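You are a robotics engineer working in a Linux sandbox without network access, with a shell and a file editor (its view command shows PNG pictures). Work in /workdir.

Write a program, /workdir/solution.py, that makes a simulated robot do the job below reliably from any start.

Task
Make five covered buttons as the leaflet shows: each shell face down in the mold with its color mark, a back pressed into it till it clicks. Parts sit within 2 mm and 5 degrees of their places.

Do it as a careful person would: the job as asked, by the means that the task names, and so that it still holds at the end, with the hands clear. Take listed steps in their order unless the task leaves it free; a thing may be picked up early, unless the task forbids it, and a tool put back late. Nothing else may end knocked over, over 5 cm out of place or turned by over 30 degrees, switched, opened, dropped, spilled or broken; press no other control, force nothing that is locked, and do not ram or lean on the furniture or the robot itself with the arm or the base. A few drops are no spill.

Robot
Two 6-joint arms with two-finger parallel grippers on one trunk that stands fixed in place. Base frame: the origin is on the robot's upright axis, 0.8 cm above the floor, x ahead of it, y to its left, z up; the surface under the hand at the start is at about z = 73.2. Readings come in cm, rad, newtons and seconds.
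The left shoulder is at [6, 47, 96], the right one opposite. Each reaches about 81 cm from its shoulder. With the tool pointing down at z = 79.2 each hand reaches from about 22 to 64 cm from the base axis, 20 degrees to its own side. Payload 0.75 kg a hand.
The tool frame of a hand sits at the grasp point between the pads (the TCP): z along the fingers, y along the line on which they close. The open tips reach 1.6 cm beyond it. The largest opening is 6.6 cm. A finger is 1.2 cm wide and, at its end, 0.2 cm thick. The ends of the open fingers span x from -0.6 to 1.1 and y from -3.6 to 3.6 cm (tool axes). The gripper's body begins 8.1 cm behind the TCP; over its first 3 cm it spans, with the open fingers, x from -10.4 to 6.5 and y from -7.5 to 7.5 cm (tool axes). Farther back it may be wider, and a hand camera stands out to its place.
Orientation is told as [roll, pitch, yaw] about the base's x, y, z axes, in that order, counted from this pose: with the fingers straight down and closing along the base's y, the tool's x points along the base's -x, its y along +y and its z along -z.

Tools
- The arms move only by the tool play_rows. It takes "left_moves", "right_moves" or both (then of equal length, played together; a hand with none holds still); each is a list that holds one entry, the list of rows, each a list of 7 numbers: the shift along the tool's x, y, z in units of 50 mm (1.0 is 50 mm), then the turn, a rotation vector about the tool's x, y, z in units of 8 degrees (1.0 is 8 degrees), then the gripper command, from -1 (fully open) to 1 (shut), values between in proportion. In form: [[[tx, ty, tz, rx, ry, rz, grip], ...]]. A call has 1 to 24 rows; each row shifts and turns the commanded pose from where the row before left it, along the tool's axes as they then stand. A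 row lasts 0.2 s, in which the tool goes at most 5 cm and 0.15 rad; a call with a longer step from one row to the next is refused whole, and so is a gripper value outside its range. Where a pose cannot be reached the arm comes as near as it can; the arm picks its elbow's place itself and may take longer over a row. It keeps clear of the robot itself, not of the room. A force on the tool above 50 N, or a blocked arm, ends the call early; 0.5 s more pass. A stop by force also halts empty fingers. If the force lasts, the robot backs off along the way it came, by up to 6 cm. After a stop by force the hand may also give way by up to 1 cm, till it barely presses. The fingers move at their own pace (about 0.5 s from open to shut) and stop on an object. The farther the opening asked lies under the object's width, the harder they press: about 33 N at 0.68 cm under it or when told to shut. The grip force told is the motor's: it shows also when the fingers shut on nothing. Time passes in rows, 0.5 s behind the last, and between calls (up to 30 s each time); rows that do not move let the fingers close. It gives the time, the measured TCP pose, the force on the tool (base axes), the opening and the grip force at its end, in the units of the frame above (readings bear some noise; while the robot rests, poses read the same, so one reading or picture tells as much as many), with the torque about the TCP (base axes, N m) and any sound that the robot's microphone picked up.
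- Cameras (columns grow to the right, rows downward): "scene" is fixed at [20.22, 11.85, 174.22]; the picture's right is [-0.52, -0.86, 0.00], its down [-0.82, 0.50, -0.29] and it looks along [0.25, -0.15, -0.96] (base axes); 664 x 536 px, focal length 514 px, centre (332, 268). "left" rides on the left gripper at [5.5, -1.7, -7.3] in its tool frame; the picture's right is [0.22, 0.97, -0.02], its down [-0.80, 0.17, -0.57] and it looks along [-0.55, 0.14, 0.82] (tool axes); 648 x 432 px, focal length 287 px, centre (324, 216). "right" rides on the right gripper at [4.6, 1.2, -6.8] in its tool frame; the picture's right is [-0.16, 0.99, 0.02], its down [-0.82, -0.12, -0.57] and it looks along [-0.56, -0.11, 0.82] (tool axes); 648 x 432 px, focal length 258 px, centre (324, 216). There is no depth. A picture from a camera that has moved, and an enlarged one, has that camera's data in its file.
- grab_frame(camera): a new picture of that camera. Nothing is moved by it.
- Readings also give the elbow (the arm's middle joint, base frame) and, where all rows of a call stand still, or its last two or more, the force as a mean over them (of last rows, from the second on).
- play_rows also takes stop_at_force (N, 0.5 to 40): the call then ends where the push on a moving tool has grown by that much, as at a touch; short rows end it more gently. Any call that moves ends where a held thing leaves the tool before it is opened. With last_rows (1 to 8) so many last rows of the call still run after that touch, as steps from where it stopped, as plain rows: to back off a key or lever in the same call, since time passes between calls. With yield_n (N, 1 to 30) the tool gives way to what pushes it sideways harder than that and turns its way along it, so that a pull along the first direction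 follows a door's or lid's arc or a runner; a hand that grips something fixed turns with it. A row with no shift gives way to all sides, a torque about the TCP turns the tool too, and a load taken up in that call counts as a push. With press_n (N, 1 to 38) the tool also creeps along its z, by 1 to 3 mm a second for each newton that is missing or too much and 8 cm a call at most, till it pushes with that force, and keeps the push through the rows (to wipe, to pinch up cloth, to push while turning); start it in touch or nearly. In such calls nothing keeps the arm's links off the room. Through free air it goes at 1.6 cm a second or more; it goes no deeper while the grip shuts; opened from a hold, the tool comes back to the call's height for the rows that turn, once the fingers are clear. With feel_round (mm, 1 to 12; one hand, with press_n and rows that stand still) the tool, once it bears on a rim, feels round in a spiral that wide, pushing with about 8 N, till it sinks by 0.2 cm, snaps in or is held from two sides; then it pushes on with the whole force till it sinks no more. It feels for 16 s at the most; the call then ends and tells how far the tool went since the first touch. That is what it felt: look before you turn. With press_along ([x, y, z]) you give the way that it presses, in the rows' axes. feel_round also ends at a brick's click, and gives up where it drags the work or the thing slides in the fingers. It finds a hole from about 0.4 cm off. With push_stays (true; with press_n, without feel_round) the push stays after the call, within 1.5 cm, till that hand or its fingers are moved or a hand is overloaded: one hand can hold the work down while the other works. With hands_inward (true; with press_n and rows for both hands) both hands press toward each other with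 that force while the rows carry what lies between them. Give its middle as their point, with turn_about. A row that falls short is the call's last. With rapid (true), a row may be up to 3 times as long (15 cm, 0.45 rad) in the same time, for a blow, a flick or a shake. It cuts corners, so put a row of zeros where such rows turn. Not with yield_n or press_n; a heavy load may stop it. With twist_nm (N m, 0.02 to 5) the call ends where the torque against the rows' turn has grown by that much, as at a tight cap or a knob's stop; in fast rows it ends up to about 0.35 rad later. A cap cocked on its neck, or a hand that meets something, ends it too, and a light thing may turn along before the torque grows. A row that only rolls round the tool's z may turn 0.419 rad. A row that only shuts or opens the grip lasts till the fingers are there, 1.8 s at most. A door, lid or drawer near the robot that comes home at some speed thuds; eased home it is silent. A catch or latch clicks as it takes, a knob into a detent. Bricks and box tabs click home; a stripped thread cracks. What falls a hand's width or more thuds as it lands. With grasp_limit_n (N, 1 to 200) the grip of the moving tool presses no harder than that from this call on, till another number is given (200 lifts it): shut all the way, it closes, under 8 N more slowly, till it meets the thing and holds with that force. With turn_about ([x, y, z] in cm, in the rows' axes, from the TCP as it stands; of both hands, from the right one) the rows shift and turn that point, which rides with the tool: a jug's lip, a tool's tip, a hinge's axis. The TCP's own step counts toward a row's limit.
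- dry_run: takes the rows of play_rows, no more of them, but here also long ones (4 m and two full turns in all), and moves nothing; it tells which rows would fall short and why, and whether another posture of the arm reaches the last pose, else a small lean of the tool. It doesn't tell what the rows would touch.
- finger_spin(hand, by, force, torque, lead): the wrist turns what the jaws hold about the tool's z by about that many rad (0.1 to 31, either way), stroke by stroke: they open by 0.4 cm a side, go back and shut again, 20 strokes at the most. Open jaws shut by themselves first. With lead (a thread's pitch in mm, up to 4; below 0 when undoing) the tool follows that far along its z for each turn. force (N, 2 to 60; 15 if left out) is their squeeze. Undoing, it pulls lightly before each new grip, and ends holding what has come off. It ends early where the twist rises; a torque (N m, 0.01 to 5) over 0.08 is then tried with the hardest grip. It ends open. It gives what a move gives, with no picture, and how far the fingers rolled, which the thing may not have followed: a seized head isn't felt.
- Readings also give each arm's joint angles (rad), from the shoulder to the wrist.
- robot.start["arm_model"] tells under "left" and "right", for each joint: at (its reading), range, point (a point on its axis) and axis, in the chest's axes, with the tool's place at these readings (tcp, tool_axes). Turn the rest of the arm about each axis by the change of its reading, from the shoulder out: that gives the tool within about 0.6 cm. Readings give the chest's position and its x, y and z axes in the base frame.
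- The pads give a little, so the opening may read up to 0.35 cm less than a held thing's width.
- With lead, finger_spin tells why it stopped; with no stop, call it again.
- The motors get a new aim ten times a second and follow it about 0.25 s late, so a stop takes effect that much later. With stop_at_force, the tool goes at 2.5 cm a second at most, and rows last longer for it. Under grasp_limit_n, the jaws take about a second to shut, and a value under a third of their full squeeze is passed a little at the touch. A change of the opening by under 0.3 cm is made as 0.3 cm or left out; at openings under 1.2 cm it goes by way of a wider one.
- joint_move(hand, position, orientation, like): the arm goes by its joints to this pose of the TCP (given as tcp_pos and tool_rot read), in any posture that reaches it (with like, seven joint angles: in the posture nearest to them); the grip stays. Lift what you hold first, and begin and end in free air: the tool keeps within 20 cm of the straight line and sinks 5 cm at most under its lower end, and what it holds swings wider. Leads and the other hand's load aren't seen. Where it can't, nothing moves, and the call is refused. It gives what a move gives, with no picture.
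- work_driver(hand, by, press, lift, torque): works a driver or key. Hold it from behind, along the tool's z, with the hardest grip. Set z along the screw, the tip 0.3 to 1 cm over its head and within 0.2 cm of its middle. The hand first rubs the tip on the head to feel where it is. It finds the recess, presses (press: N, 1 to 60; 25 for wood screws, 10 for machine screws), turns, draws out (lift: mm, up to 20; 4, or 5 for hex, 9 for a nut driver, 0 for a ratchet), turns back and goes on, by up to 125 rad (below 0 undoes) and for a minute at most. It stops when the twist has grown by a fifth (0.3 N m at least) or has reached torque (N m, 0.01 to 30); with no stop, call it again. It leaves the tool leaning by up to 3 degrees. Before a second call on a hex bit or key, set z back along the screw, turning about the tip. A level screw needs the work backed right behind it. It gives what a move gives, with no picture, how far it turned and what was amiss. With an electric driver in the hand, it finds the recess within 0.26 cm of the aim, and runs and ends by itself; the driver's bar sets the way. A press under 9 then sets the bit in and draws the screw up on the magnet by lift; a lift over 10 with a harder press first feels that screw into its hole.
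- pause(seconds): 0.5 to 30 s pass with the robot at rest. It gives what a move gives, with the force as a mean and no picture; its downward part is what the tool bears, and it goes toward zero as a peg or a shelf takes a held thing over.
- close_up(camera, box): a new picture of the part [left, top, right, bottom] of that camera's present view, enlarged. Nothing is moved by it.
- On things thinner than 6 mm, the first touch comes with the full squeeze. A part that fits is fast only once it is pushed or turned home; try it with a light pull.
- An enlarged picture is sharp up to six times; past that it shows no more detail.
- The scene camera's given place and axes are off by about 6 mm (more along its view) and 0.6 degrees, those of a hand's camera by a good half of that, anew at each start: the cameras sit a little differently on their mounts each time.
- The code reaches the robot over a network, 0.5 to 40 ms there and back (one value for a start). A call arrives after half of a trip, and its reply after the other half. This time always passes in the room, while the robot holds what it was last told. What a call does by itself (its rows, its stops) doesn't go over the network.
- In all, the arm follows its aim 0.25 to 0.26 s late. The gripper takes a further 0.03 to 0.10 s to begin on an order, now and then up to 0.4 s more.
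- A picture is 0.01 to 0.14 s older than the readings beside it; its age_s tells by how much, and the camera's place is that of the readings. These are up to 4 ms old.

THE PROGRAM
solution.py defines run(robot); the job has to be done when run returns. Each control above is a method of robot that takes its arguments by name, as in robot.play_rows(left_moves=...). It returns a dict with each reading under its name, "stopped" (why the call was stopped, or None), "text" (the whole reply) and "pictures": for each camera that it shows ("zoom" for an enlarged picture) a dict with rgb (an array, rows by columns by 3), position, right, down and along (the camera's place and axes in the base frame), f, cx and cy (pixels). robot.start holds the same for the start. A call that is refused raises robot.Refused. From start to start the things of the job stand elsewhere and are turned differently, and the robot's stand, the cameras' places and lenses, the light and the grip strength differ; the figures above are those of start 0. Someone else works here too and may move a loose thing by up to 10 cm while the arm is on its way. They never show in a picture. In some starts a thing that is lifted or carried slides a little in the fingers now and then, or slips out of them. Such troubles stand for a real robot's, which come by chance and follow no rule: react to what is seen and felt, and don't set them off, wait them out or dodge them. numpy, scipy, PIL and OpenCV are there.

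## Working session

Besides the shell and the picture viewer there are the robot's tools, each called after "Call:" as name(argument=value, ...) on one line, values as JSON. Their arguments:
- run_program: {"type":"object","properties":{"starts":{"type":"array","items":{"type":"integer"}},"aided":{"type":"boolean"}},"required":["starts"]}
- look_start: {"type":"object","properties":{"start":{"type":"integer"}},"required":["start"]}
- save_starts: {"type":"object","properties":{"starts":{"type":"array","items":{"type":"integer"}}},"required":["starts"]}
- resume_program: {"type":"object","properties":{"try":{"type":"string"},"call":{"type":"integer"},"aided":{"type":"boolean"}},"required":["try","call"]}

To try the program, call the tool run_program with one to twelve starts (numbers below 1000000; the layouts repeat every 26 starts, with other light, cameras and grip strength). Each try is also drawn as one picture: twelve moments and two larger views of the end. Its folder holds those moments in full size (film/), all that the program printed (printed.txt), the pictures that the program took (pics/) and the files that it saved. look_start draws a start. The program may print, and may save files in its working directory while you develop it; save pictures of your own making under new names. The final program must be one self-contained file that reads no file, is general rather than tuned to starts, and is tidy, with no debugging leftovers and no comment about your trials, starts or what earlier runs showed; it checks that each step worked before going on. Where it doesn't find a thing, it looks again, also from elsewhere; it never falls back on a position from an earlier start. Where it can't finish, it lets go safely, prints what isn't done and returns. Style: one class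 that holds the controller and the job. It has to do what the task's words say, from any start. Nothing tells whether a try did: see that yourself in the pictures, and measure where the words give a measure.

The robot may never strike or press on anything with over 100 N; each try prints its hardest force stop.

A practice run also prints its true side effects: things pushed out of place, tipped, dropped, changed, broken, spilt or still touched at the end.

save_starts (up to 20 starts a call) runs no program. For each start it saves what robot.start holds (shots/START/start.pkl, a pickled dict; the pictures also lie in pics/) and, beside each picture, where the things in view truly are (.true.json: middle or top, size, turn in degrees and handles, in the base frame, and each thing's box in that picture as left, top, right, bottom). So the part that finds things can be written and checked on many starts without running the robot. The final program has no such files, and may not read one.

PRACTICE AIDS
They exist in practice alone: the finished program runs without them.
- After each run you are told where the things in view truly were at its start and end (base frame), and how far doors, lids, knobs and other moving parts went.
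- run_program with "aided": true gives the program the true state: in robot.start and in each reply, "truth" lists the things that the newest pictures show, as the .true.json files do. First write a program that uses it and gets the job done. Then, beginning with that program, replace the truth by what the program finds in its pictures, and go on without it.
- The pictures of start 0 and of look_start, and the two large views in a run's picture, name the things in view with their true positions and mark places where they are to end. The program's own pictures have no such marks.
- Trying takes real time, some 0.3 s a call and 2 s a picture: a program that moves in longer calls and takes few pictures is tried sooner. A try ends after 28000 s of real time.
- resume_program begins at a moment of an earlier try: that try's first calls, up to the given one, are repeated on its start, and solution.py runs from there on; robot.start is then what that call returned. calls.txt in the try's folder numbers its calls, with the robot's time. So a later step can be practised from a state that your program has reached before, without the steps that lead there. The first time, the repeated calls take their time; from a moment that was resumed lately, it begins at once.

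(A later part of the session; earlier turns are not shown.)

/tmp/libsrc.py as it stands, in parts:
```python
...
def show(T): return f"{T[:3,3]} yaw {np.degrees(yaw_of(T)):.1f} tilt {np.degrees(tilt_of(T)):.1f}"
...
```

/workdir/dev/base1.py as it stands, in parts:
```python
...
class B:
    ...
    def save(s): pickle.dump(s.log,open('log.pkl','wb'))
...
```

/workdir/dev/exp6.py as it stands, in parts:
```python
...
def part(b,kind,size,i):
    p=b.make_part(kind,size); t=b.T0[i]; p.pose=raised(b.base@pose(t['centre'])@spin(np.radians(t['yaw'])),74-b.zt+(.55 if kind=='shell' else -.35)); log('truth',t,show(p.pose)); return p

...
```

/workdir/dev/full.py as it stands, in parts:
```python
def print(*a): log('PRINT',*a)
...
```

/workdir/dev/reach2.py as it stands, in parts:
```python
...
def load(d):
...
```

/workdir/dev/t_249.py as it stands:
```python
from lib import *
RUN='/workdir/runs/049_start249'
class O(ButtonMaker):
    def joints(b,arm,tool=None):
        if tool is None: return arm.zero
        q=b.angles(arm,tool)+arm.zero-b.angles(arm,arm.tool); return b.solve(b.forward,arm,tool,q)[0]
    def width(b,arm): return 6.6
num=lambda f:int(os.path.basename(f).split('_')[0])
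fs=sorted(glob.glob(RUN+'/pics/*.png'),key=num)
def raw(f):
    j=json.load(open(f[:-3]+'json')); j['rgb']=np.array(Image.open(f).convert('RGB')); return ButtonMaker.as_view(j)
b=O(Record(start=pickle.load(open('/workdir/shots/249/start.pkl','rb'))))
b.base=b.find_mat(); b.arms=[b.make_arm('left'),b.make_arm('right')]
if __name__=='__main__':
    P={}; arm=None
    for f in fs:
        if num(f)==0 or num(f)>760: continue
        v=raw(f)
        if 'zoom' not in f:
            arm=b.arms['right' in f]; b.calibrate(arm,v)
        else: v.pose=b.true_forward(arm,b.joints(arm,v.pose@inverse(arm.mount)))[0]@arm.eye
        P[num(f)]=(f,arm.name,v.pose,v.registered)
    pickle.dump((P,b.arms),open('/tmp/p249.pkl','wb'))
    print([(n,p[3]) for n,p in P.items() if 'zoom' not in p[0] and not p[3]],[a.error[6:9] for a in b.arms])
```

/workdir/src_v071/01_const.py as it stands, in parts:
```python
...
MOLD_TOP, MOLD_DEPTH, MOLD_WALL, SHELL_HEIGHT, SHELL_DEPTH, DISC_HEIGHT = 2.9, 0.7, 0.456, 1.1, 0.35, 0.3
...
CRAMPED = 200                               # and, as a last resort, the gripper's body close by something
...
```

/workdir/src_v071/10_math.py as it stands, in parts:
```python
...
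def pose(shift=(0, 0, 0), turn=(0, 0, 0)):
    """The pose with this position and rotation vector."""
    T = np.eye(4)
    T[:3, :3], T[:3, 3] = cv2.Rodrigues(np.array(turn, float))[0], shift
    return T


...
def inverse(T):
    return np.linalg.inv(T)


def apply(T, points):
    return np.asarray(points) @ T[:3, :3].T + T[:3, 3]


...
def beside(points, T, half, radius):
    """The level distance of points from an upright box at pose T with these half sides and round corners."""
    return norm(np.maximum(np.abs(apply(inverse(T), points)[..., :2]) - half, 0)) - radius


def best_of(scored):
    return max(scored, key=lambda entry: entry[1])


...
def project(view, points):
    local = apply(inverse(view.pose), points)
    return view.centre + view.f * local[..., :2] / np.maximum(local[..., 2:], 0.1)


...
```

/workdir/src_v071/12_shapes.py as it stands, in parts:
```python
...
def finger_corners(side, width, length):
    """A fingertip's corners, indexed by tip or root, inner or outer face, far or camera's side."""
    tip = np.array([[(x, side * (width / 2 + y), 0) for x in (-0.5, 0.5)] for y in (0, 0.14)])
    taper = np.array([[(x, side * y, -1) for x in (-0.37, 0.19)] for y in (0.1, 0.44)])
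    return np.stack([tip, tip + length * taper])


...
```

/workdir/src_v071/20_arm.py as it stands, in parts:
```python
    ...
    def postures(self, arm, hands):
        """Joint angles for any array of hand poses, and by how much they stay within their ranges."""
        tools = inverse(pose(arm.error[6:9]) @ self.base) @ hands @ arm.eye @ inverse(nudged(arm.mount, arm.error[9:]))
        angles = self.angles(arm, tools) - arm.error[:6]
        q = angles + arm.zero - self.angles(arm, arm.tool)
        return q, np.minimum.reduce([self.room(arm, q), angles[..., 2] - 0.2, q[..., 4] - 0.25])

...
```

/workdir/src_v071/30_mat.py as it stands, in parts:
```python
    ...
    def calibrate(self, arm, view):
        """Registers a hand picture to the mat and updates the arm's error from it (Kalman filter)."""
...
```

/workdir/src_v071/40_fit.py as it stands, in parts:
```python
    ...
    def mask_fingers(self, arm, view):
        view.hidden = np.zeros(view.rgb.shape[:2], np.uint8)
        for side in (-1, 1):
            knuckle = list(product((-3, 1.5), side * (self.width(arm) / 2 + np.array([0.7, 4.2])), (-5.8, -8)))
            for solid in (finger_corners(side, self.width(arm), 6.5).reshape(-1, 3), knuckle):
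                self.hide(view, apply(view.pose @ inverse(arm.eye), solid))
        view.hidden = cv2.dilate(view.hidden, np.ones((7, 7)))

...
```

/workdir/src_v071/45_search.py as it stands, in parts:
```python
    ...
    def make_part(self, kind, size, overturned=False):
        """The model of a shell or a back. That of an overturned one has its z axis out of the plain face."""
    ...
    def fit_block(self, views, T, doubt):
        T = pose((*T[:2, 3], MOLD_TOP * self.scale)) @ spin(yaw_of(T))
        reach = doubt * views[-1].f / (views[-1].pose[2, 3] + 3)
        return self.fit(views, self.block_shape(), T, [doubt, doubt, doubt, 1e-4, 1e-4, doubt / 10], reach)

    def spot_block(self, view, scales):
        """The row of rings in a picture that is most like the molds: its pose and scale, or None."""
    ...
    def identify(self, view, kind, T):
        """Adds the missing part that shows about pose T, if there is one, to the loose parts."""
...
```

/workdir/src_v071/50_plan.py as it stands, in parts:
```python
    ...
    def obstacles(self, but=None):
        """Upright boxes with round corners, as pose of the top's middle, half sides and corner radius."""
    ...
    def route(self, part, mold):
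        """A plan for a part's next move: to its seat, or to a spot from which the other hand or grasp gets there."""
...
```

```bash
cd /workdir/dev && sed -e 's/049_start249/071_start289/; s/shots\/249/shots\/289/; s/p249/p289/; s/>760/>345/' t_249.py > t_289.py && python3 t_289.py && cat > t_289b.py <<'E'
from t_289 import *
P,b.arms=pickle.load(open('/tmp/p289.pkl','rb'))
def view(n):
    f,a,T,_=P[n]; v=raw(f); v.pose=T; b.mask_fingers(b.arms[a=='right'],v); v.n=n; return v
v=view(326); b.block,b.scale=b.spot_block(v,[.93,1,1.07]); T=b.block; eye=v.pose[:3,3]
for doubt in (.5,.3,.2,.1):
    T,share=best_of(b.fit_block([v],T,doubt) for _ in range(3)); g=eye[2]/(eye[2]-T[2,3]+MOLD_TOP*b.scale); T,b.scale=pose((g-1)*(T[:3,3]-eye))@T,b.scale*g
b.block=b.home=T
if __name__=='__main__':
    print(show(T),b.scale)
    arm=b.arms[0]
    v=raw('/workdir/runs/073_start289/pics/349_left.png'); b.calibrate(arm,v); hand=v.pose@inverse(arm.eye); print(v.registered,show(hand)); print(hand)
    B,half,_=b.obstacles()[0]
    for side in (-1,1):
        for L in np.arange(0,6.1,.5):
            p=apply(hand,finger_corners(side,4.42,L)[1].reshape(-1,3))
            print(side,L,np.maximum(beside(p,B,half,0),p[:,2]-B[2,3]), 'z',p[:,2])
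    im=v.rgb.copy().astype(np.uint8)
    c=apply(B,np.array([(-1,-1,0),(-1,0,0),(1,0,0),(1,-1,0)])*np.r_[half,0])
    cv2.polylines(im,[project(v,c).astype(np.int32)],True,(255,0,0),1)
    for side in (-1,1):
        t,r=finger_corners(side,4.42,3.5)
        for a,e in zip(t.reshape(-1,3),r.reshape(-1,3)):
            cv2.polylines(im,[project(v,apply(hand,np.array([a,e]))).astype(np.int32)],False,(0,255,0),1)
    Image.fromarray(im).resize((972,648)).save('/tmp/m.png')
E
python3 t_289b.py
```

```text
[] [array([-0.57, -0.37,  1.1 ]), array([-0.58, -0.23,  1.03])]
[45.61 -2.54  2.92] yaw 0.0 tilt 0.0 1.0074510955671927
True [38.58 -7.82  1.33] yaw 23.3 tilt 152.1
[[ 0.92  0.38  0.12 38.58]
 [ 0.39 -0.8  -0.45 -7.82]
 [-0.08  0.46 -0.88  1.33]
 [ 0.    0.    0.    1.  ]]
-1 0.0 [2.9  1.98 2.95 2.04] z [0.35 0.27 0.28 0.21]
-1 0.5 [3.15 1.98 3.27 2.09] z [0.78 0.68 0.64 0.54]
-1 1.0 [3.4  1.97 3.58 2.15] z [1.22 1.09 0.99 0.87]
-1 1.5 [3.64 1.96 3.89 2.21] z [1.65 1.51 1.35 1.21]
-1 2.0 [3.89 1.95 4.21 2.26] z [2.08 1.92 1.7  1.54]
-1 2.5 [4.14 1.94 4.52 2.32] z [2.52 2.33 2.06 1.87]
-1 3.0 [4.39 1.93 4.83 2.38] z [2.95 2.74 2.41 2.2 ]
-1 3.5 [4.64 1.92 5.15 2.43] z [3.38 3.15 2.77 2.54]
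-1 4.0 [4.88 1.92 5.46 2.49] z [3.82 3.56 3.12 2.87]
-1 4.5 [5.13 1.91 5.77 2.55] z [4.25 3.97 3.48 3.2 ]
-1 5.0 [5.38 2.17 6.09 2.6 ] z [4.68 4.39 3.83 3.54]
-1 5.5 [5.63 2.58 6.4  2.66] z [5.12 4.8  4.19 3.87]
-1 6.0 [5.88 2.99 6.71 2.72] z [5.55 5.21 4.54 4.2 ]
1 0.0 [1.21 0.29 1.15 0.24] z [2.39 2.31 2.45 2.37]
1 0.5 [1.42 0.55 1.3  0.69] z [2.87 2.77 3.01 2.91]
1 1.0 [1.63 1.01 1.44 1.23] z [3.35 3.22 3.57 3.45]
1 1.5 [1.84 1.47 1.91 1.76] z [3.83 3.68 4.12 3.98]
1 2.0 [2.09 1.92 2.47 2.3 ] z [4.3  4.14 4.68 4.52]
1 2.5 [2.57 2.38 3.02 2.84] z [4.78 4.6  5.24 5.05]
1 3.0 [3.05 2.84 3.58 3.37] z [5.26 5.05 5.8  5.59]
1 3.5 [3.53 3.3  4.14 3.91] z [5.74 5.51 6.36 6.13]
1 4.0 [4.01 3.75 4.7  4.44] z [6.22 5.97 6.91 6.66]
1 4.5 [4.49 4.21 5.26 4.98] z [6.7  6.43 7.47 7.2 ]
1 5.0 [4.96 4.67 5.81 5.52] z [7.18 6.88 8.03 7.73]
1 5.5 [5.44 5.13 6.37 6.05] z [7.66 7.34 8.59 8.27]
1 6.0 [5.92 5.58 6.93 6.59] z [8.14 7.8  9.15 8.81]
```

View /tmp/m.png

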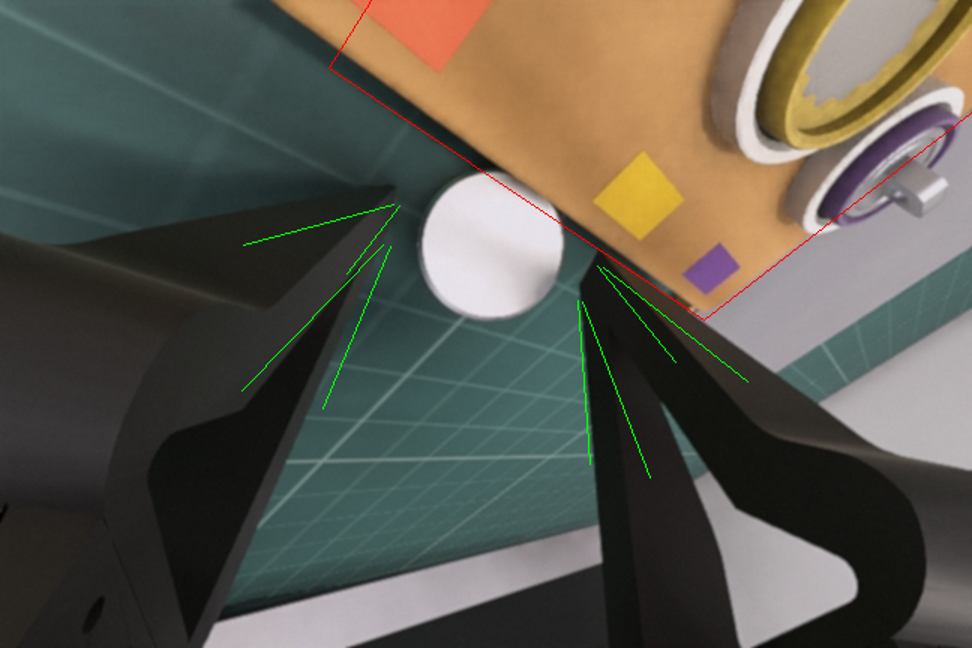

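```bash
cd /workdir/dev && cat > t_289c.py <<'E'
from t_289b import *
for m in b.molds:
    if m.size!='large':
        m.shell=b.make_part('shell',m.size)
        if m.size=='small': m.back=b.make_part('back',m.size)
b.disturbed=True; b.missing=lambda k:['medium']
v=view(338); ray=v.pose[:3,:3]@np.r_[(324,216)-v.centre,v.f]; e=v.pose[:3,3]; T=pose(e+ray*(1-e[2])/ray[2])
b.identify(v,'back',T); part=b.loose[0]; print(part.overturned,show(part.pose),part.pose[:3,2])
def clearance(hand,w):
    B,half,_=b.obstacles()[0]
    p=apply(hand,np.vstack([finger_corners(s,w+1.2,L)[1].reshape(-1,3) for s in (-1,1) for L in np.arange(0,6,.25)]))
    return np.maximum(beside(p,B,half-.5,.5),p[:,2]-B[2,3]).min(), p[:,2].min()
orig=b.crowding
for weight in (1,10,25):
    b.crowding=lambda *a:(lambda c:np.where(c>=CRAMPED,c+weight*2.6,c*weight))(orig(*a))
    for a in b.arms: a.balked=[]
    print('weight',weight)
    for k in range(8):
        r=b.route(part,b.molds[3]); h=part.pose@r.before
        print('  ',r.arm.name,round(r.cost),'pitch %.0f'%np.degrees(np.arcsin(-r.after[2,0])),'roll %.0f'%np.degrees(np.arcsin(h[2,1])),'block %.2f mat %.2f'%clearance(h,r.width))
        r.arm.balked.append(b.postures(r.arm,h)[0])
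E
python3 t_289c.py
```

```text
Traceback (most recent call last):
  File "/workdir/dev/t_289c.py", line 8, in <module>
    b.identify(v,'back',T); part=b.loose[0]; print(part.overturned,show(part.pose),part.pose[:3,2])
                                 ~~~~~~~^^^
IndexError: list index out of range
```

```bash
cd /workdir/dev && python3 - <<'E'
s=open('t_289c.py').read()
old=s[s.index("v=view(338)"):s.index("def clearance")]
new='''b.over_block=lambda T:False
for n in (334,331,338):
    v=view(n); ray=v.pose[:3,:3]@np.r_[(324,216)-v.centre,v.f]; e=v.pose[:3,3]; T=pose(e+ray*(1-e[2])/ray[2])
    b.loose=[]; b.identify(v,'back',T)
    for part in b.loose: print(n,part.overturned,show(part.pose),part.pose[:3,2])
b.loose=[part]
'''
open('t_289c.py','w').write(s.replace(old,new))
E
python3 t_289c.py
```

```text
334 True [38.79 -7.6   1.25] yaw -8.7 tilt 40.8 [0.37 0.54 0.76]
weight 1
   left 117 pitch -20 roll 26 block 0.03 mat -0.08
   left 128 pitch 20 roll -26 block -0.01 mat -0.08
   left 137 pitch -20 roll 26 block 0.03 mat -0.08
   left 148 pitch 20 roll -26 block -0.01 mat -0.08
   left 157 pitch -20 roll 26 block 0.03 mat -0.08
   left 168 pitch 20 roll -26 block -0.01 mat -0.08
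   left 177 pitch -20 roll 26 block 0.03 mat -0.08
   left 188 pitch 20 roll -26 block -0.01 mat -0.08
weight 10
   left 161 pitch -20 roll 26 block 0.03 mat -0.08
   left 172 pitch 20 roll -26 block -0.01 mat -0.08
   left 181 pitch -20 roll 26 block 0.03 mat -0.08
   left 192 pitch 20 roll -26 block -0.01 mat -0.08
   left 201 pitch -20 roll 26 block 0.03 mat -0.08
   left 212 pitch 20 roll -26 block -0.01 mat -0.08
   left 221 pitch -20 roll 26 block 0.03 mat -0.08
   left 232 pitch 20 roll -26 block -0.01 mat -0.08
weight 25
   left 233 pitch -20 roll 26 block 0.03 mat -0.08
   left 244 pitch 20 roll -26 block -0.01 mat -0.08
   left 253 pitch -20 roll 26 block 0.03 mat -0.08
   left 264 pitch 20 roll -26 block -0.01 mat -0.08
   left 273 pitch -20 roll 26 block 0.03 mat -0.08
   left 284 pitch 20 roll -26 block -0.01 mat -0.08
   left 293 pitch -20 roll 26 block 0.03 mat -0.08
   left 304 pitch 20 roll -26 block -0.01 mat -0.08
```

```bash
cd /workdir && cmp solution.py solution_v071.py && echo same
```

```text
same
```

Call:
run_program(starts=[291,292,294,295,296,297,298])

```text
start 291: the program ran to its end; ended at 471 s after 494 calls; force stops 0; side effects: none; picture: runs/075_start291/film.png
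truly, at the start (base frame, cm): mold block middle [45.0, 7.4, 75.2], turned -76.0 degrees; button shell middle [44.0, 36.3, 76.1], turned -76.0 degrees; button shell middle [37.9, 26.5, 76.1], turned -76.0 degrees; button shell middle [52.7, 33.5, 76.1], turned -76.0 degrees; button shell middle [36.0, 34.3, 76.1], turned -76.0 degrees; button shell middle [45.9, 28.5, 76.1], turned -76.0 degrees; small button back middle [64.2, -23.3, 75.5], turned 97.0 degrees; medium button back middle [57.1, -26.3, 75.5], turned -103.0 degrees; large button back middle [65.1, -13.4, 75.5], turned -83.0 degrees; medium button back middle [43.3, -19.0, 74.5], turned -63.0 degrees; small button back middle [44.5, -25.7, 74.5], turned -74.0 degrees; shell board middle [44.0, 34.4, 74.7], turned -76.0 degrees; backs board middle [58.9, -19.1, 74.4], turned -68.0 degrees
truly, at the end (base frame, cm): mold block middle [45.0, 7.4, 75.2], turned -76.0 degrees; button shell middle [43.2, 17.8, 76.5], turned -93.0 degrees; button shell middle [44.4, 13.3, 76.5], turned -90.0 degrees; button shell middle [45.7, 7.6, 76.5], turned -116.0 degrees; button shell middle [47.0, 1.9, 76.5], turned -42.0 degrees; button shell middle [48.2, -2.7, 76.5], turned -142.0 degrees; small button back middle [48.2, -2.7, 77.3], turned 104.0 degrees; medium button back middle [47.0, 1.9, 77.3], turned -77.0 degrees; large button back middle [45.7, 7.6, 77.3], turned -76.0 degrees; medium button back middle [44.4, 13.3, 77.3], turned -77.0 degrees; small button back middle [43.2, 17.8, 77.3], turned -75.0 degrees; shell board middle [44.0, 34.4, 74.7], turned -76.0 degrees; folded yellow t-shirt middle [35.7, 62.3, 77.0], turned -75.0 degrees; folded yellow t-shirt middle [36.5, 62.9, 74.9], turned -78.0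 degrees; backs board middle [58.9, -19.1, 74.4], turned -68.0 degrees
All five buttons are made.

start 292: the program ran to its end; ended at 419 s after 448 calls; force stops 0; side effects: none; picture: runs/075_start292/film.png
truly, at the start (base frame, cm): mold block middle [46.8, -2.1, 76.4], turned -88.0 degrees; button shell middle [51.4, 26.5, 76.9], turned -88.0 degrees; button shell middle [43.0, 17.8, 76.9], turned -88.0 degrees; button shell middle [60.1, 21.9, 76.9], turned -88.0 degrees; button shell middle [42.6, 26.1, 76.9], turned -88.0 degrees; button shell middle [51.8, 18.2, 76.9], turned -88.0 degrees; small button back middle [42.6, -32.6, 76.5], turned -17.0 degrees; medium button back middle [57.3, -35.8, 76.5], turned -78.0 degrees; large button back middle [61.4, -25.1, 76.5], turned -103.0 degrees; medium button back middle [52.7, -37.5, 76.5], turned -170.0 degrees; small button back middle [44.7, -40.2, 75.5], turned 169.0 degrees; backs board middle [53.4, -28.4, 75.3], turned -88.0 degrees; shell board middle [51.1, 24.6, 75.6], turned -88.0 degrees
truly, at the end (base frame, cm): mold block middle [46.8, -2.1, 76.4], turned -87.0 degrees; button shell middle [47.1, 9.8, 77.8], turned -102.0 degrees; button shell middle [47.3, 4.5, 77.8], turned -86.0 degrees; button shell middle [47.6, -2.1, 77.8], turned -109.0 degrees; button shell middle [47.9, -8.7, 77.8], turned 141.0 degrees; button shell middle [48.2, -13.9, 77.8], turned -143.0 degrees; small button back middle [47.1, 9.8, 78.7], turned 92.0 degrees; medium button back middle [47.3, 4.5, 78.7], turned -88.0 degrees; large button back middle [47.6, -2.1, 78.7], turned -88.0 degrees; medium button back middle [47.9, -8.7, 78.7], turned -88.0 degrees; small button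 back middle [48.2, -13.9, 78.7], turned -88.0 degrees; shell board middle [51.1, 24.6, 75.6], turned -88.0 degrees; backs board middle [53.4, -28.4, 75.3], turned -88.0 degrees; folded yellow t-shirt middle [48.3, 53.5, 78.0], turned -86.0 degrees; folded yellow t-shirt middle [49.3, 54.0, 75.8], turned -89.0 degrees
Trying again: a large back is not where it was
All five buttons are made.

start 294: the program ran to its end; ended at 438 s after 466 calls; force stops 0; side effects: none; picture: runs/075_start294/film.png
truly, at the start (base frame, cm): mold block middle [47.8, -7.4, 76.4], turned -104.0 degrees; button shell middle [60.3, 18.8, 77.1], turned -104.0 degrees; button shell middle [49.7, 12.8, 77.1], turned -104.0 degrees; button shell middle [67.4, 11.9, 77.1], turned -104.0 degrees; button shell middle [51.7, 20.9, 77.1], turned -104.0 degrees; button shell middle [58.3, 10.7, 77.1], turned -104.0 degrees; small button back middle [31.4, -39.1, 75.5], turned 30.0 degrees; medium button back middle [38.1, -32.8, 76.5], turned 159.0 degrees; large button back middle [56.7, -35.2, 76.5], turned -125.0 degrees; medium button back middle [37.8, -43.9, 75.5], turned -107.0 degrees; small button back middle [48.5, -42.3, 76.5], turned 160.0 degrees; backs board middle [48.3, -35.3, 75.4], turned -110.0 degrees; shell board middle [59.5, 17.1, 75.7], turned -104.0 degrees
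truly, at the end (base frame, cm): mold block middle [47.8, -7.4, 76.4], turned -104.0 degrees; button shell middle [51.2, 3.5, 77.7], turned -115.0 degrees; button shell middle [50.1, -1.5, 77.7], turned -101.0 degrees; button shell middle [48.5, -7.6, 77.7], turned -125.0 degrees; button shell middle [47.0, -13.7, 77.7], turned -158.0 degrees; button shell middle [45.8, -18.7, 77.7], turned 171.0 degrees; small button back middle [45.8, -18.7, 78.5], turned 76.0 degrees; medium button back middle [50.1, -1.5, 78.5], turned 76.0 degrees; large button back middle [48.5, -7.6, 78.5], turned -104.0 degrees; medium button back middle [47.0, -13.7, 78.5], turned -104.0 degrees; small button back middle [51.2, 3.5, 78.5], turned 75.0 degrees; backs board middle [48.3, -35.3, 75.4], turned -110.0 degrees; shell board middle [59.5, 17.1, 75.7], turned -104.0 degrees; folded yellow t-shirt middle [65.0, 45.6, 78.0], turned -103.0 degrees; folded yellow t-shirt middle [66.0, 45.7, 75.9], turned -105.0 degrees
All five buttons are made.

start 295: the program ran to its end; ended at 449 s after 474 calls; force stops 0; side effects: none; picture: runs/075_start295/film.png
truly, at the start (base frame, cm): mold block middle [49.8, -8.4, 75.5], turned -96.0 degrees; button shell middle [58.1, 19.2, 76.1], turned -130.0 degrees; button shell middle [49.1, 12.6, 76.1], turned -96.0 degrees; button shell middle [66.9, 13.6, 76.1], turned -96.0 degrees; button shell middle [49.9, 20.0, 76.1], turned -96.0 degrees; button shell middle [58.0, 11.5, 76.1], turned -96.0 degrees; small button back middle [56.6, -43.1, 75.6], turned 44.0 degrees; medium button back middle [42.4, -43.2, 75.6], turned -79.0 degrees; large button back middle [47.3, -43.5, 75.6], turned -79.0 degrees; medium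 button back middle [45.3, -30.3, 75.6], turned -85.0 degrees; small button back middle [40.0, -28.6, 74.7], turned -163.0 degrees; backs board middle [52.1, -37.1, 74.6], turned -95.0 degrees; shell board middle [58.2, 17.4, 74.9], turned -96.0 degrees
truly, at the end (base frame, cm): mold block middle [49.8, -8.4, 75.5], turned -96.0 degrees; button shell middle [51.7, 1.9, 76.7], turned -143.0 degrees; button shell middle [51.2, -2.7, 76.7], turned -140.0 degrees; button shell middle [50.5, -8.4, 76.7], turned -118.0 degrees; button shell middle [49.9, -14.2, 76.7], turned -160.0 degrees; button shell middle [49.3, -18.8, 76.7], turned -161.0 degrees; small button back middle [49.3, -18.8, 77.5], turned 83.0 degrees; medium button back middle [49.9, -14.2, 77.5], turned 83.0 degrees; large button back middle [50.5, -8.4, 77.5], turned 83.0 degrees; medium button back middle [51.2, -2.7, 77.5], turned -96.0 degrees; small button back middle [51.7, 1.9, 77.5], turned 84.0 degrees; backs board middle [52.1, -37.1, 74.6], turned -95.0 degrees; folded yellow t-shirt middle [60.0, 46.4, 77.2], turned -95.0 degrees; folded yellow t-shirt middle [61.0, 46.7, 75.1], turned -98.0 degrees; shell board middle [58.2, 17.3, 74.9], turned -96.0 degrees
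Trying again: a large back is not where it was
All five buttons are made.

start 296: the program ran to its end; ended at 408 s after 428 calls; force stops 0; side effects: none; picture: runs/075_start296/film.png
truly, at the start (base frame, cm): mold block middle [44.8, -10.7, 75.7], turned -87.0 degrees; button shell middle [49.3, 17.9, 76.5], turned -87.0 degrees; button shell middle [41.1, 9.3, 76.5], turned -87.0 degrees; button shell middle [57.9, 13.4, 76.5], turned -87.0 degrees; button shell middle [40.7, 17.5, 76.5], turned -87.0 degrees; button shell middle [49.7, 9.7, 76.5], turned -87.0 degrees; small button back middle [50.2, -43.5, 75.9], turned -22.0 degrees; medium button back middle [43.3, -45.5, 75.9], turned -46.0 degrees; large button back middle [60.6, -34.1, 75.9], turned -101.0 degrees; medium button back middle [55.7, -46.0, 75.9], turned -136.0 degrees; small button back middle [37.5, -28.3, 74.9], turned 138.0 degrees; backs board middle [52.5, -37.5, 74.8], turned -86.0 degrees; shell board middle [49.0, 16.0, 75.1], turned -87.0 degrees
truly, at the end (base frame, cm): mold block middle [44.8, -10.7, 75.7], turned -87.0 degrees; button shell middle [45.1, 0.7, 77.1], turned -108.0 degrees; button shell middle [45.3, -4.4, 77.1], turned -132.0 degrees; button shell middle [45.6, -10.7, 77.1], turned -79.0 degrees; button shell middle [45.9, -17.1, 77.1], turned -136.0 degrees; button shell middle [46.2, -22.0, 77.1], turned 149.0 degrees; small button back middle [46.2, -22.0, 77.9], turned 92.0 degrees; medium button back middle [45.3, -4.4, 77.9], turned 92.0 degrees; large button back middle [45.6, -10.7, 77.9], turned -88.0 degrees; medium button back middle [45.9, -17.1, 77.9], turned -88.0 degrees; small button back middle [45.1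, 0.7, 77.9], turned -87.0 degrees; folded yellow t-shirt middle [46.1, 45.0, 77.4], turned -86.0 degrees; folded yellow t-shirt middle [47.1, 45.4, 75.3], turned -89.0 degrees; backs board middle [52.5, -37.5, 74.8], turned -86.0 degrees; shell board middle [49.0, 16.0, 75.1], turned -87.0 degrees
All five buttons are made.

start 297: the program ran to its end; ended at 397 s after 405 calls; force stops 0; side effects: none; picture: runs/075_start297/film.png
truly, at the start (base frame, cm): mold block middle [45.5, 0.9, 76.5], turned -85.0 degrees; button shell middle [49.1, 29.5, 77.3], turned 40.0 degrees; button shell middle [41.6, 21.1, 77.3], turned -85.0 degrees; button shell middle [57.3, 25.5, 77.3], turned -85.0 degrees; button shell middle [40.9, 28.8, 77.3], turned -85.0 degrees; button shell middle [49.7, 21.8, 77.3], turned -85.0 degrees; small button back middle [40.4, -33.6, 75.6], turned 76.0 degrees; medium button back middle [47.9, -33.1, 76.6], turned 145.0 degrees; large button back middle [55.2, -32.1, 76.6], turned 128.0 degrees; medium button back middle [41.7, -17.8, 76.6], turned -116.0 degrees; small button back middle [63.8, -29.1, 76.6], turned -110.0 degrees; backs board middle [53.2, -25.1, 75.4], turned -85.0 degrees; shell board middle [48.8, 27.7, 75.8], turned -85.0 degrees
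truly, at the end (base frame, cm): mold block middle [45.5, 0.9, 76.5], turned -85.0 degrees; button shell middle [45.4, 12.6, 77.8], turned 10.0 degrees; button shell middle [45.8, 7.4, 77.8], turned -97.0 degrees; button shell middle [46.3, 1.0, 77.8], turned -104.0 degrees; button shell middle [46.9, -5.5, 77.8], turned 161.0 degrees; button shell middle [47.3, -10.8, 77.8], turned 165.0 degrees; small button back middle [47.3, -10.8, 78.7], turned 95.0 degrees; medium button back middle [46.9, -5.5, 78.7], turned -85.0 degrees; large button back middle [46.3, 1.0, 78.7], turned -85.0 degrees; medium button back middle [45.8, 7.4, 78.7], turned 95.0 degrees; small button back middle [45.4, 12.6, 78.7], turned -85.0 degrees; shell board middle [48.8, 27.7, 75.8], turned -85.0 degrees; folded yellow t-shirt middle [45.0, 56.5, 78.1], turned -84.0 degrees; backs board middle [53.2, -25.1, 75.4], turned -85.0 degrees; folded yellow t-shirt middle [45.9, 57.0, 75.9], turned -87.0 degrees
All five buttons are made.

start 298: the program ran to its end; ended at 501 s after 529 calls; force stops 0; side effects: none; picture: runs/075_start298/film.png
truly, at the start (base frame, cm): mold block middle [49.1, 4.9, 75.1], turned -93.0 degrees; button shell middle [56.6, 32.8, 75.9], turned -93.0 degrees; button shell middle [47.9, 25.1, 75.9], turned -93.0 degrees; button shell middle [64.1, 27.5, 75.9], turned -93.0 degrees; button shell middle [48.4, 33.3, 75.9], turned -93.0 degrees; button shell middle [56.1, 24.7, 75.9], turned -93.0 degrees; small button back middle [46.9, -33.2, 75.4], turned -2.0 degrees; medium button back middle [42.2, -23.2, 75.4], turned 30.0 degrees; large button back middle [62.1, -24.0, 75.4], turned -115.0 degrees; medium button back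 middle [40.9, -27.7, 75.4], turned 87.0 degrees; small button back middle [53.7, -31.5, 75.4], turned 49.0 degrees; backs board middle [53.3, -25.5, 74.3], turned -100.0 degrees
truly, at the end (base frame, cm): mold block middle [49.1, 4.8, 75.1], turned -93.0 degrees; button shell middle [50.5, 15.2, 76.4], turned -111.0 degrees; button shell middle [50.1, 10.6, 76.4], turned -102.0 degrees; button shell middle [49.9, 4.8, 76.4], turned -107.0 degrees; button shell middle [49.5, -1.0, 76.4], turned 172.0 degrees; button shell middle [49.2, -5.6, 76.4], turned 123.0 degrees; small button back middle [49.2, -5.6, 77.1], turned 86.0 degrees; medium button back middle [50.1, 10.6, 77.1], turned 85.0 degrees; large button back middle [49.9, 4.8, 77.1], turned -95.0 degrees; medium button back middle [49.5, -1.0, 77.1], turned 86.0 degrees; small button back middle [50.5, 15.2, 77.1], turned 86.0 degrees; backs board middle [53.3, -25.5, 74.3], turned -100.0 degrees; shell board middle [56.1, 31.0, 74.6], turned -93.0 degrees; folded yellow t-shirt middle [56.2, 60.1, 76.9], turned -92.0 degrees; folded yellow t-shirt middle [57.3, 60.4, 74.8], turned -95.0 degrees
Trying again: a small shell does not sit right
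Trying again: a small back is not where it was
All five buttons are made.
```

Call:
run_program(starts=[299,300,302,303,304,305,306])

```text
start 299: the program ran to its end; ended at 430 s after 458 calls; force stops 0; side effects: none; picture: runs/076_start299/film.png
truly, at the start (base frame, cm): mold block middle [48.3, 1.0, 75.3], turned -82.0 degrees; button shell middle [50.1, 29.9, 76.0], turned -82.0 degrees; button shell middle [43.2, 20.6, 76.0], turned -82.0 degrees; button shell middle [58.5, 26.1, 76.0], turned -82.0 degrees; button shell middle [42.1, 28.7, 76.0], turned -82.0 degrees; button shell middle [51.3, 21.7, 76.0], turned -82.0 degrees; small button back middle [49.1, -33.1, 75.5], turned 48.0 degrees; medium button back middle [59.0, -33.6, 75.5], turned 43.0 degrees; large button back middle [64.9, -20.5, 75.5], turned -97.0 degrees; medium button back middle [42.6, -19.4, 74.5], turned 117.0 degrees; small button back middle [71.4, -24.2, 74.5], turned -172.0 degrees; shell board middle [50.0, 28.0, 74.7], turned -82.0 degrees; backs board middle [57.5, -24.5, 74.4], turned -82.0 degrees
truly, at the end (base frame, cm): mold block middle [48.3, 1.0, 75.3], turned -82.0 degrees; button shell middle [47.6, 12.3, 76.7], turned -101.0 degrees; button shell middle [48.2, 7.2, 76.7], turned -81.0 degrees; button shell middle [49.0, 1.1, 76.7], turned -114.0 degrees; button shell middle [49.9, -5.1, 76.7], turned 0.0 degrees; button shell middle [50.7, -10.1, 76.7], turned -134.0 degrees; small button back middle [50.7, -10.1, 77.5], turned 97.0 degrees; medium button back middle [49.9, -5.1, 77.5], turned 98.0 degrees; large button back middle [49.0, 1.1, 77.5], turned -83.0 degrees; medium button back middle [48.2, 7.2, 77.5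], turned 98.0 degrees; small button back middle [47.6, 12.3, 77.5], turned -82.0 degrees; shell board middle [50.0, 28.0, 74.7], turned -82.0 degrees; folded yellow t-shirt middle [44.4, 56.5, 77.0], turned -81.0 degrees; folded yellow t-shirt middle [45.4, 57.1, 74.9], turned -83.0 degrees; backs board middle [57.5, -24.5, 74.4], turned -82.0 degrees
All five buttons are made.

start 300: the program ran to its end; ended at 429 s after 428 calls; force stops 0; side effects: none; picture: runs/076_start300/film.png
truly, at the start (base frame, cm): mold block middle [43.7, -3.7, 75.8], turned -83.0 degrees; button shell middle [47.8, 25.2, 76.5], turned -83.0 degrees; button shell middle [40.1, 16.7, 76.5], turned -83.0 degrees; button shell middle [56.6, 21.7, 76.5], turned -83.0 degrees; button shell middle [39.3, 24.2, 76.5], turned -83.0 degrees; button shell middle [48.7, 17.7, 76.5], turned -83.0 degrees; small button back middle [59.0, -37.4, 76.0], turned 131.0 degrees; medium button back middle [45.4, -35.1, 76.0], turned 116.0 degrees; large button back middle [61.5, -25.4, 76.0], turned -98.0 degrees; medium button back middle [42.6, -26.4, 76.0], turned 130.0 degrees; small button back middle [57.3, -33.2, 76.0], turned -105.0 degrees; backs board middle [53.8, -29.2, 74.9], turned -83.0 degrees; shell board middle [47.6, 23.5, 75.2], turned -83.0 degrees
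truly, at the end (base frame, cm): mold block middle [43.7, -3.7, 75.8], turned -83.0 degrees; button shell middle [43.1, 6.9, 77.0], turned -101.0 degrees; button shell middle [43.7, 2.2, 77.0], turned -93.0 degrees; button shell middle [44.5, -3.6, 77.0], turned -103.0 degrees; button shell middle [45.3, -9.3, 77.0], turned 9.0 degrees; button shell middle [45.9, -14.0, 77.0], turned -147.0 degrees; small button back middle [45.9, -14.0, 77.8], turned -83.0 degrees; medium button back middle [45.3, -9.3, 77.8], turned -83.0 degrees; large button back middle [44.5, -3.6, 77.8], turned -84.0 degrees; medium button back middle [43.7, 2.2, 77.8], turned -83.0 degrees; small button back middle [43.1, 6.9, 77.8], turned -83.0 degrees; folded yellow t-shirt middle [42.8, 52.1, 77.6], turned -82.0 degrees; shell board middle [47.6, 23.5, 75.2], turned -83.0 degrees; folded yellow t-shirt middle [43.7, 52.7, 75.4], turned -85.0 degrees; backs board middle [53.8, -29.2, 74.9], turned -83.0 degrees
Trying again: a large back is not where it was
All five buttons are made.

start 302: the program ran to its end; ended at 484 s after 494 calls; force stops 0; side effects: none; picture: runs/076_start302/film.png
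truly, at the start (base frame, cm): mold block middle [52.8, -0.6, 76.4], turned -93.0 degrees; button shell middle [60.2, 27.2, 77.1], turned -93.0 degrees; button shell middle [51.4, 19.9, 77.1], turned -93.0 degrees; button shell middle [67.9, 22.1, 77.1], turned -93.0 degrees; button shell middle [51.8, 27.7, 77.1], turned -93.0 degrees; button shell middle [59.8, 19.5, 77.1], turned -93.0 degrees; small button back middle [43.1, -24.0, 75.5], turned 172.0 degrees; medium button back middle [53.6, -37.8, 76.1], turned -79.0 degrees; large button back middle [65.2, -25.1, 76.5], turned -108.0 degrees; medium button back middle [49.2, -21.2, 76.5], turned -83.0 degrees; small button back middle [62.6, -35.9, 76.5], turned -57.0 degrees; backs board middle [56.8, -27.4, 75.3], turned -93.0 degrees; shell board middle [59.7, 25.5, 75.7], turned -93.0 degrees; napkin middle [83.4, -45.1, 77.1], its own corners [[75.6, -45.7, 74.9], [81.7, -36.4, 74.9], [81.9, -44.0, 82.8], [83.8, -57.3, 74.9]], 23% lying open
truly, at the end (base frame, cm): mold block middle [52.8, -0.6, 76.4], turned -93.0 degrees; button shell middle [54.3, 11.0, 77.7], turned -108.0 degrees; button shell middle [53.9, 5.8, 77.7], turned -90.0 degrees; button shell middle [53.6, -0.7, 77.7], turned -125.0 degrees; button shell middle [53.2, -7.2, 77.7], turned -153.0 degrees; button shell middle [52.9, -12.4, 77.7], turned -141.0 degrees; small button back middle [54.3, 11.0, 78.6], turned -93.0 degrees; medium button back middle [53.2, -7.2, 78.6], turned 87.0 degrees; large button back middle [53.6, -0.7, 78.6], turned -94.0 degrees; medium button back middle [53.9, 5.8, 78.6], turned -92.0 degrees; small button back middle [52.9, -12.4, 78.6], turned 87.0 degrees; backs board middle [56.8, -27.4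, 75.3], turned -93.0 degrees; shell board middle [59.7, 25.5, 75.7], turned -93.0 degrees; folded yellow t-shirt middle [59.8, 54.6, 78.0], turned -92.0 degrees
All five buttons are made.

start 303: the program ran to its end; ended at 432 s after 456 calls; force stops 0; side effects: none; picture: runs/076_start303/film.png
truly, at the start (base frame, cm): mold block middle [46.8, 0.9, 74.6], turned -85.0 degrees; button shell middle [50.2, 29.5, 75.3], turned -85.0 degrees; button shell middle [42.3, 21.3, 75.3], turned -85.0 degrees; button shell middle [58.7, 25.8, 75.3], turned -85.0 degrees; button shell middle [41.6, 28.8, 75.3], turned -85.0 degrees; button shell middle [50.8, 22.0, 75.3], turned -85.0 degrees; small button back middle [44.8, -32.7, 74.8], turned -113.0 degrees; medium button back middle [67.3, -13.8, 73.8], turned -9.0 degrees; large button back middle [57.6, -30.8, 74.8], turned -163.0 degrees; medium button back middle [45.8, -20.2, 74.8], turned -70.0 degrees; small button back middle [43.1, -24.9, 74.8], turned 81.0 degrees; shell board middle [49.9, 27.8, 74.0], turned -85.0 degrees; backs board middle [54.2, -24.6, 73.7], turned -80.0 degrees
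truly, at the end (base frame, cm): mold block middle [46.8, 0.9, 74.6], turned -85.0 degrees; button shell middle [46.5, 12.1, 75.9], turned -103.0 degrees; button shell middle [47.0, 7.1, 75.9], turned -82.0 degrees; button shell middle [47.5, 1.0, 76.0], turned -123.0 degrees; button shell middle [48.1, -5.2, 75.9], turned -10.0 degrees; button shell middle [48.5, -10.2, 75.9], turned -151.0 degrees; small button back middle [48.5, -10.2, 76.8], turned -85.0 degrees; medium button back middle [48.1, -5.2, 76.8], turned 96.0 degrees; large button back middle [47.5, 1.0, 76.8], turned -84.0 degrees; medium button back middle [47.0, 7.1, 76.8], turned -85.0 degrees; small button back middle [46.5, 12.1, 76.8], turned 95.0 degrees; shell board middle [49.9, 27.8, 74.0], turned -85.0 degrees; folded yellow t-shirt middle [45.8, 56.6, 76.3], turned -84.0 degrees; backs board middle [54.2, -24.6, 73.7], turned -80.0 degrees; folded yellow t-shirt middle [46.8, 57.1, 74.2], turned -86.0 degrees
All five buttons are made.

start 304: the program ran to its end; ended at 477 s after 493 calls; force stops 0; side effects: none; picture: runs/076_start304/film.png
truly, at the start (base frame, cm): mold block middle [48.0, -11.1, 76.3], turned -104.0 degrees; button shell middle [60.6, 15.1, 77.0], turned -104.0 degrees; button shell middle [50.6, 8.7, 77.0], turned -104.0 degrees; button shell middle [66.9, 8.2, 77.0], turned -104.0 degrees; button shell middle [52.6, 17.1, 77.0], turned 49.0 degrees; button shell middle [58.5, 6.7, 77.0], turned -104.0 degrees; small button back middle [36.6, -32.9, 76.5], turned -4.0 degrees; medium button back middle [48.8, -32.5, 76.5], turned -79.0 degrees; large button back middle [39.9, -45.2, 76.5], turned -7.0 degrees; medium button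 back middle [37.3, -28.6, 76.5], turned -33.0 degrees; small button back middle [43.1, -45.8, 76.5], turned -62.0 degrees; backs board middle [47.0, -38.1, 75.5], turned -104.0 degrees; folded yellow t-shirt middle [65.3, 41.9, 78.1], turned -103.0 degrees; folded yellow t-shirt middle [66.3, 42.0, 76.0], turned -105.0 degrees; napkin middle [69.9, -60.4, 77.2], its own corners [[62.1, -59.6, 75.0], [69.8, -51.6, 75.0], [68.6, -59.1, 82.9], [68.0, -72.6, 75.0]], 23% lying open
truly, at the end (base frame, cm): mold block middle [48.0, -11.1, 76.3], turned -104.0 degrees; button shell middle [51.3, -1.2, 77.5], turned -130.0 degrees; button shell middle [50.1, -5.8, 77.5], turned -135.0 degrees; button shell middle [48.7, -11.3, 77.5], turned -133.0 degrees; button shell middle [47.4, -16.9, 77.5], turned -39.0 degrees; button shell middle [46.2, -21.4, 77.5], turned 148.0 degrees; small button back middle [51.3, -1.2, 78.3], turned -103.0 degrees; medium button back middle [47.4, -16.9, 78.3], turned -105.0 degrees; large button back middle [48.7, -11.3, 78.3], turned 75.0 degrees; medium button back middle [50.1, -5.8, 78.3], turned 75.0 degrees; small button back middle [46.2, -21.4, 78.3], turned 76.0 degrees; backs board middle [47.0, -38.1, 75.5], turned -104.0 degrees; folded yellow t-shirt middle [65.3, 41.9, 78.1], turned -103.0 degrees; shell board middle [59.7, 13.3, 75.7], turned -104.0 degrees; folded yellow t-shirt middle [66.3, 42.0, 76.0], turned -105.0 degrees
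All five buttons are made.

start 305: the program ran to its end; ended at 499 s after 508 calls; force stops 0; side effects: none; picture: runs/076_start305/film.png
truly, at the start (base frame, cm): mold block middle [43.5, 8.4, 74.7], turned -81.0 degrees; button shell middle [44.9, 37.3, 75.4], turned -81.0 degrees; button shell middle [38.4, 27.8, 75.4], turned -81.0 degrees; button shell middle [53.2, 33.5, 75.4], turned -81.0 degrees; button shell middle [37.1, 36.1, 75.4], turned -81.0 degrees; button shell middle [46.2, 29.1, 75.4], turned -81.0 degrees; small button back middle [50.8, -24.5, 74.9], turned -19.0 degrees; medium button back middle [52.5, -11.0, 74.9], turned -56.0 degrees; large button back middle [59.1, -21.4, 74.9], turned 172.0 degrees; medium button back middle [42.4, -14.4, 74.9], turned 76.0 degrees; small button back middle [66.5, -13.3, 73.9], turned -155.0 degrees; shell board middle [44.8, 35.4, 74.1], turned -81.0 degrees; backs board middle [53.0, -17.0, 73.8], turned -81.0 degrees; button leaflet middle [76.6, 11.0, 85.9], turned -76.0 degrees
truly, at the end (base frame, cm): mold block middle [43.4, 8.4, 74.7], turned -81.0 degrees; button shell middle [42.6, 18.7, 75.9], turned -100.0 degrees; button shell middle [43.3, 14.1, 75.9], turned -100.0 degrees; button shell middle [44.1, 8.5, 75.9], turned -99.0 degrees; button shell middle [45.0, 2.8, 75.9], turned -179.0 degrees; button shell middle [45.7, -1.7, 75.9], turned -169.0 degrees; small button back middle [45.7, -1.7, 76.7], turned 98.0 degrees; medium button back middle [43.3, 14.1, 76.7], turned -81.0 degrees; large button back middle [44.1, 8.5, 76.7], turned -81.0 degrees; medium button back middle [45.0, 2.8, 76.7], turned 99.0 degrees; small button back middle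 [42.6, 18.7, 76.7], turned -80.0 degrees; shell board middle [44.8, 35.4, 74.1], turned -81.0 degrees; backs board middle [53.0, -17.0, 73.8], turned -81.0 degrees
Trying again: a large back does not show clearly in the fingers
All five buttons are made.

start 306: the program ran to its end; ended at 441 s after 443 calls; force stops 0; side effects: none; picture: runs/076_start306/film.png
truly, at the start (base frame, cm): mold block middle [46.6, 0.4, 75.9], turned -95.0 degrees; button shell middle [55.2, 28.0, 76.6], turned -95.0 degrees; button shell middle [46.1, 20.9, 76.6], turned -95.0 degrees; button shell middle [62.6, 22.6, 76.6], turned -95.0 degrees; button shell middle [46.9, 28.8, 76.6], turned -95.0 degrees; button shell middle [54.4, 20.1, 76.6], turned -95.0 degrees; small button back middle [41.8, -27.5, 76.0], turned -95.0 degrees; medium button back middle [47.3, -33.7, 76.0], turned 113.0 degrees; large button back middle [53.4, -35.4, 76.0], turned 43.0 degrees; medium button back middle [37.5, -31.6, 76.0], turned 11.0 degrees; small button back middle [40.3, -20.8, 76.0], turned -37.0 degrees; backs board middle [49.6, -26.5, 74.8], turned -95.0 degrees; shell board middle [54.6, 26.3, 75.2], turned -95.0 degrees
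truly, at the end (base frame, cm): mold block middle [46.6, 0.4, 75.9], turned -95.0 degrees; button shell middle [48.5, 12.1, 77.3], turned -117.0 degrees; button shell middle [48.1, 6.9, 77.3], turned -109.0 degrees; button shell middle [47.4, 0.3, 77.3], turned -129.0 degrees; button shell middle [46.8, -6.2, 77.3], turned 164.0 degrees; button shell middle [46.4, -11.4, 77.3], turned -55.0 degrees; small button back middle [46.4, -11.4, 78.2], turned -95.0 degrees; medium button back middle [46.8, -6.2, 78.2], turned -95.0 degrees; large button back middle [47.4, 0.3, 78.2], turned 85.0 degrees; medium button back middle [48.1, 6.9, 78.2], turned -95.0 degrees; small button back middle [48.5, 12.1, 78.2], turned 85.0 degrees; backs board middle [49.6, -26.5, 74.8], turned -95.0 degrees; shell board middle [54.6, 26.3, 75.2], turned -95.0 degrees; folded yellow t-shirt middle [55.8, 55.3, 77.5], turned -94.0 degrees; folded yellow t-shirt middle [56.9, 55.7, 75.3], turned -97.0 degrees
Trying again: a small back is not where it was
All five buttons are made.
```

```bash
cd /workdir && cat > dev/endview.py <<'E'
import glob,os,sys
import numpy as np, cv2
from PIL import Image, ImageDraw
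runs=sorted(sum((glob.glob(f'runs/{r}_start*') for r in sys.argv[1:]),[]),key=lambda d:int(d.split('start')[1]))
w,h,c=480,320,3
for page in range(0,len(runs),9):
    part=runs[page:page+9]; W=Image.new('RGB',(c*w,(len(part)+c-1)//c*h))
    for i,d in enumerate(part):
        fs=sorted((f for f in glob.glob(d+'/pics/*.png') if 'zoom' not in f),key=lambda f:int(os.path.basename(f).split('_')[0]))
        im=Image.open(fs[-1]).convert('RGB').resize((w,h),Image.LANCZOS); ImageDraw.Draw(im).text((3,h-14),d[5:]+' '+os.path.basename(fs[-1]),fill='yellow'); W.paste(im,(i%c*w,i//c*h))
    W.save(f'/tmp/e{page//9}.png')
E
python3 dev/endview.py 071 075 076; for d in runs/071_* runs/075_* runs/076_*; do echo "$d: $(sort $d/printed.txt | uniq -c | sed 's/Trying again: //' | cut -c5-75 | tr '\n' ';')"; cmp -s $d/solution.py solution.py || echo DIFFERENT; done
```

```text
runs/071_start282:   1 All five buttons are made.;  1 a small shell is not where it was;  1 a small shell slipped out of the fingers;  1 the left arm did not get there: stopped in row 5 (left hand): the h;
runs/071_start283:   1 All five buttons are made.;
runs/071_start284:   1 All five buttons are made.;
runs/071_start285:   1 All five buttons are made.;
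runs/071_start286:   1 All five buttons are made.;  1 a small back is not where it was;
runs/071_start287:   1 All five buttons are made.;  1 a large back is not where it was;
runs/071_start288:   1 All five buttons are made.;
runs/071_start289:   1 All five buttons are made.;  1 Giving up: a medium back does not get to its seat;  1 a medium back slipped out of the fingers; 20 the fingers missed a medium back;  1 the right arm did not get there: stopped in row 2 (right hand): the;
runs/071_start290:   1 All five buttons are made.;
runs/071_start293:   1 All five buttons are made.;
runs/071_start301:   1 All five buttons are made.;
runs/071_start307:   1 All five buttons are made.;
runs/075_start291:   1 All five buttons are made.;
runs/075_start292:   1 All five buttons are made.;  1 a large back is not where it was;
runs/075_start294:   1 All five buttons are made.;
runs/075_start295:   1 All five buttons are made.;  1 a large back is not where it was;
runs/075_start296:   1 All five buttons are made.;
runs/075_start297:   1 All five buttons are made.;
runs/075_start298:   1 All five buttons are made.;  1 a small back is not where it was;  1 a small shell does not sit right;
runs/076_start299:   1 All five buttons are made.;
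runs/076_start300:   1 All five buttons are made.;  1 a large back is not where it was;
runs/076_start302:   1 All five buttons are made.;
runs/076_start303:   1 All five buttons are made.;
runs/076_start304:   1 All five buttons are made.;
runs/076_start305:   1 All five buttons are made.;  1 a large back does not show clearly in the fingers;
runs/076_start306:   1 All five buttons are made.;  1 a small back is not where it was;
```

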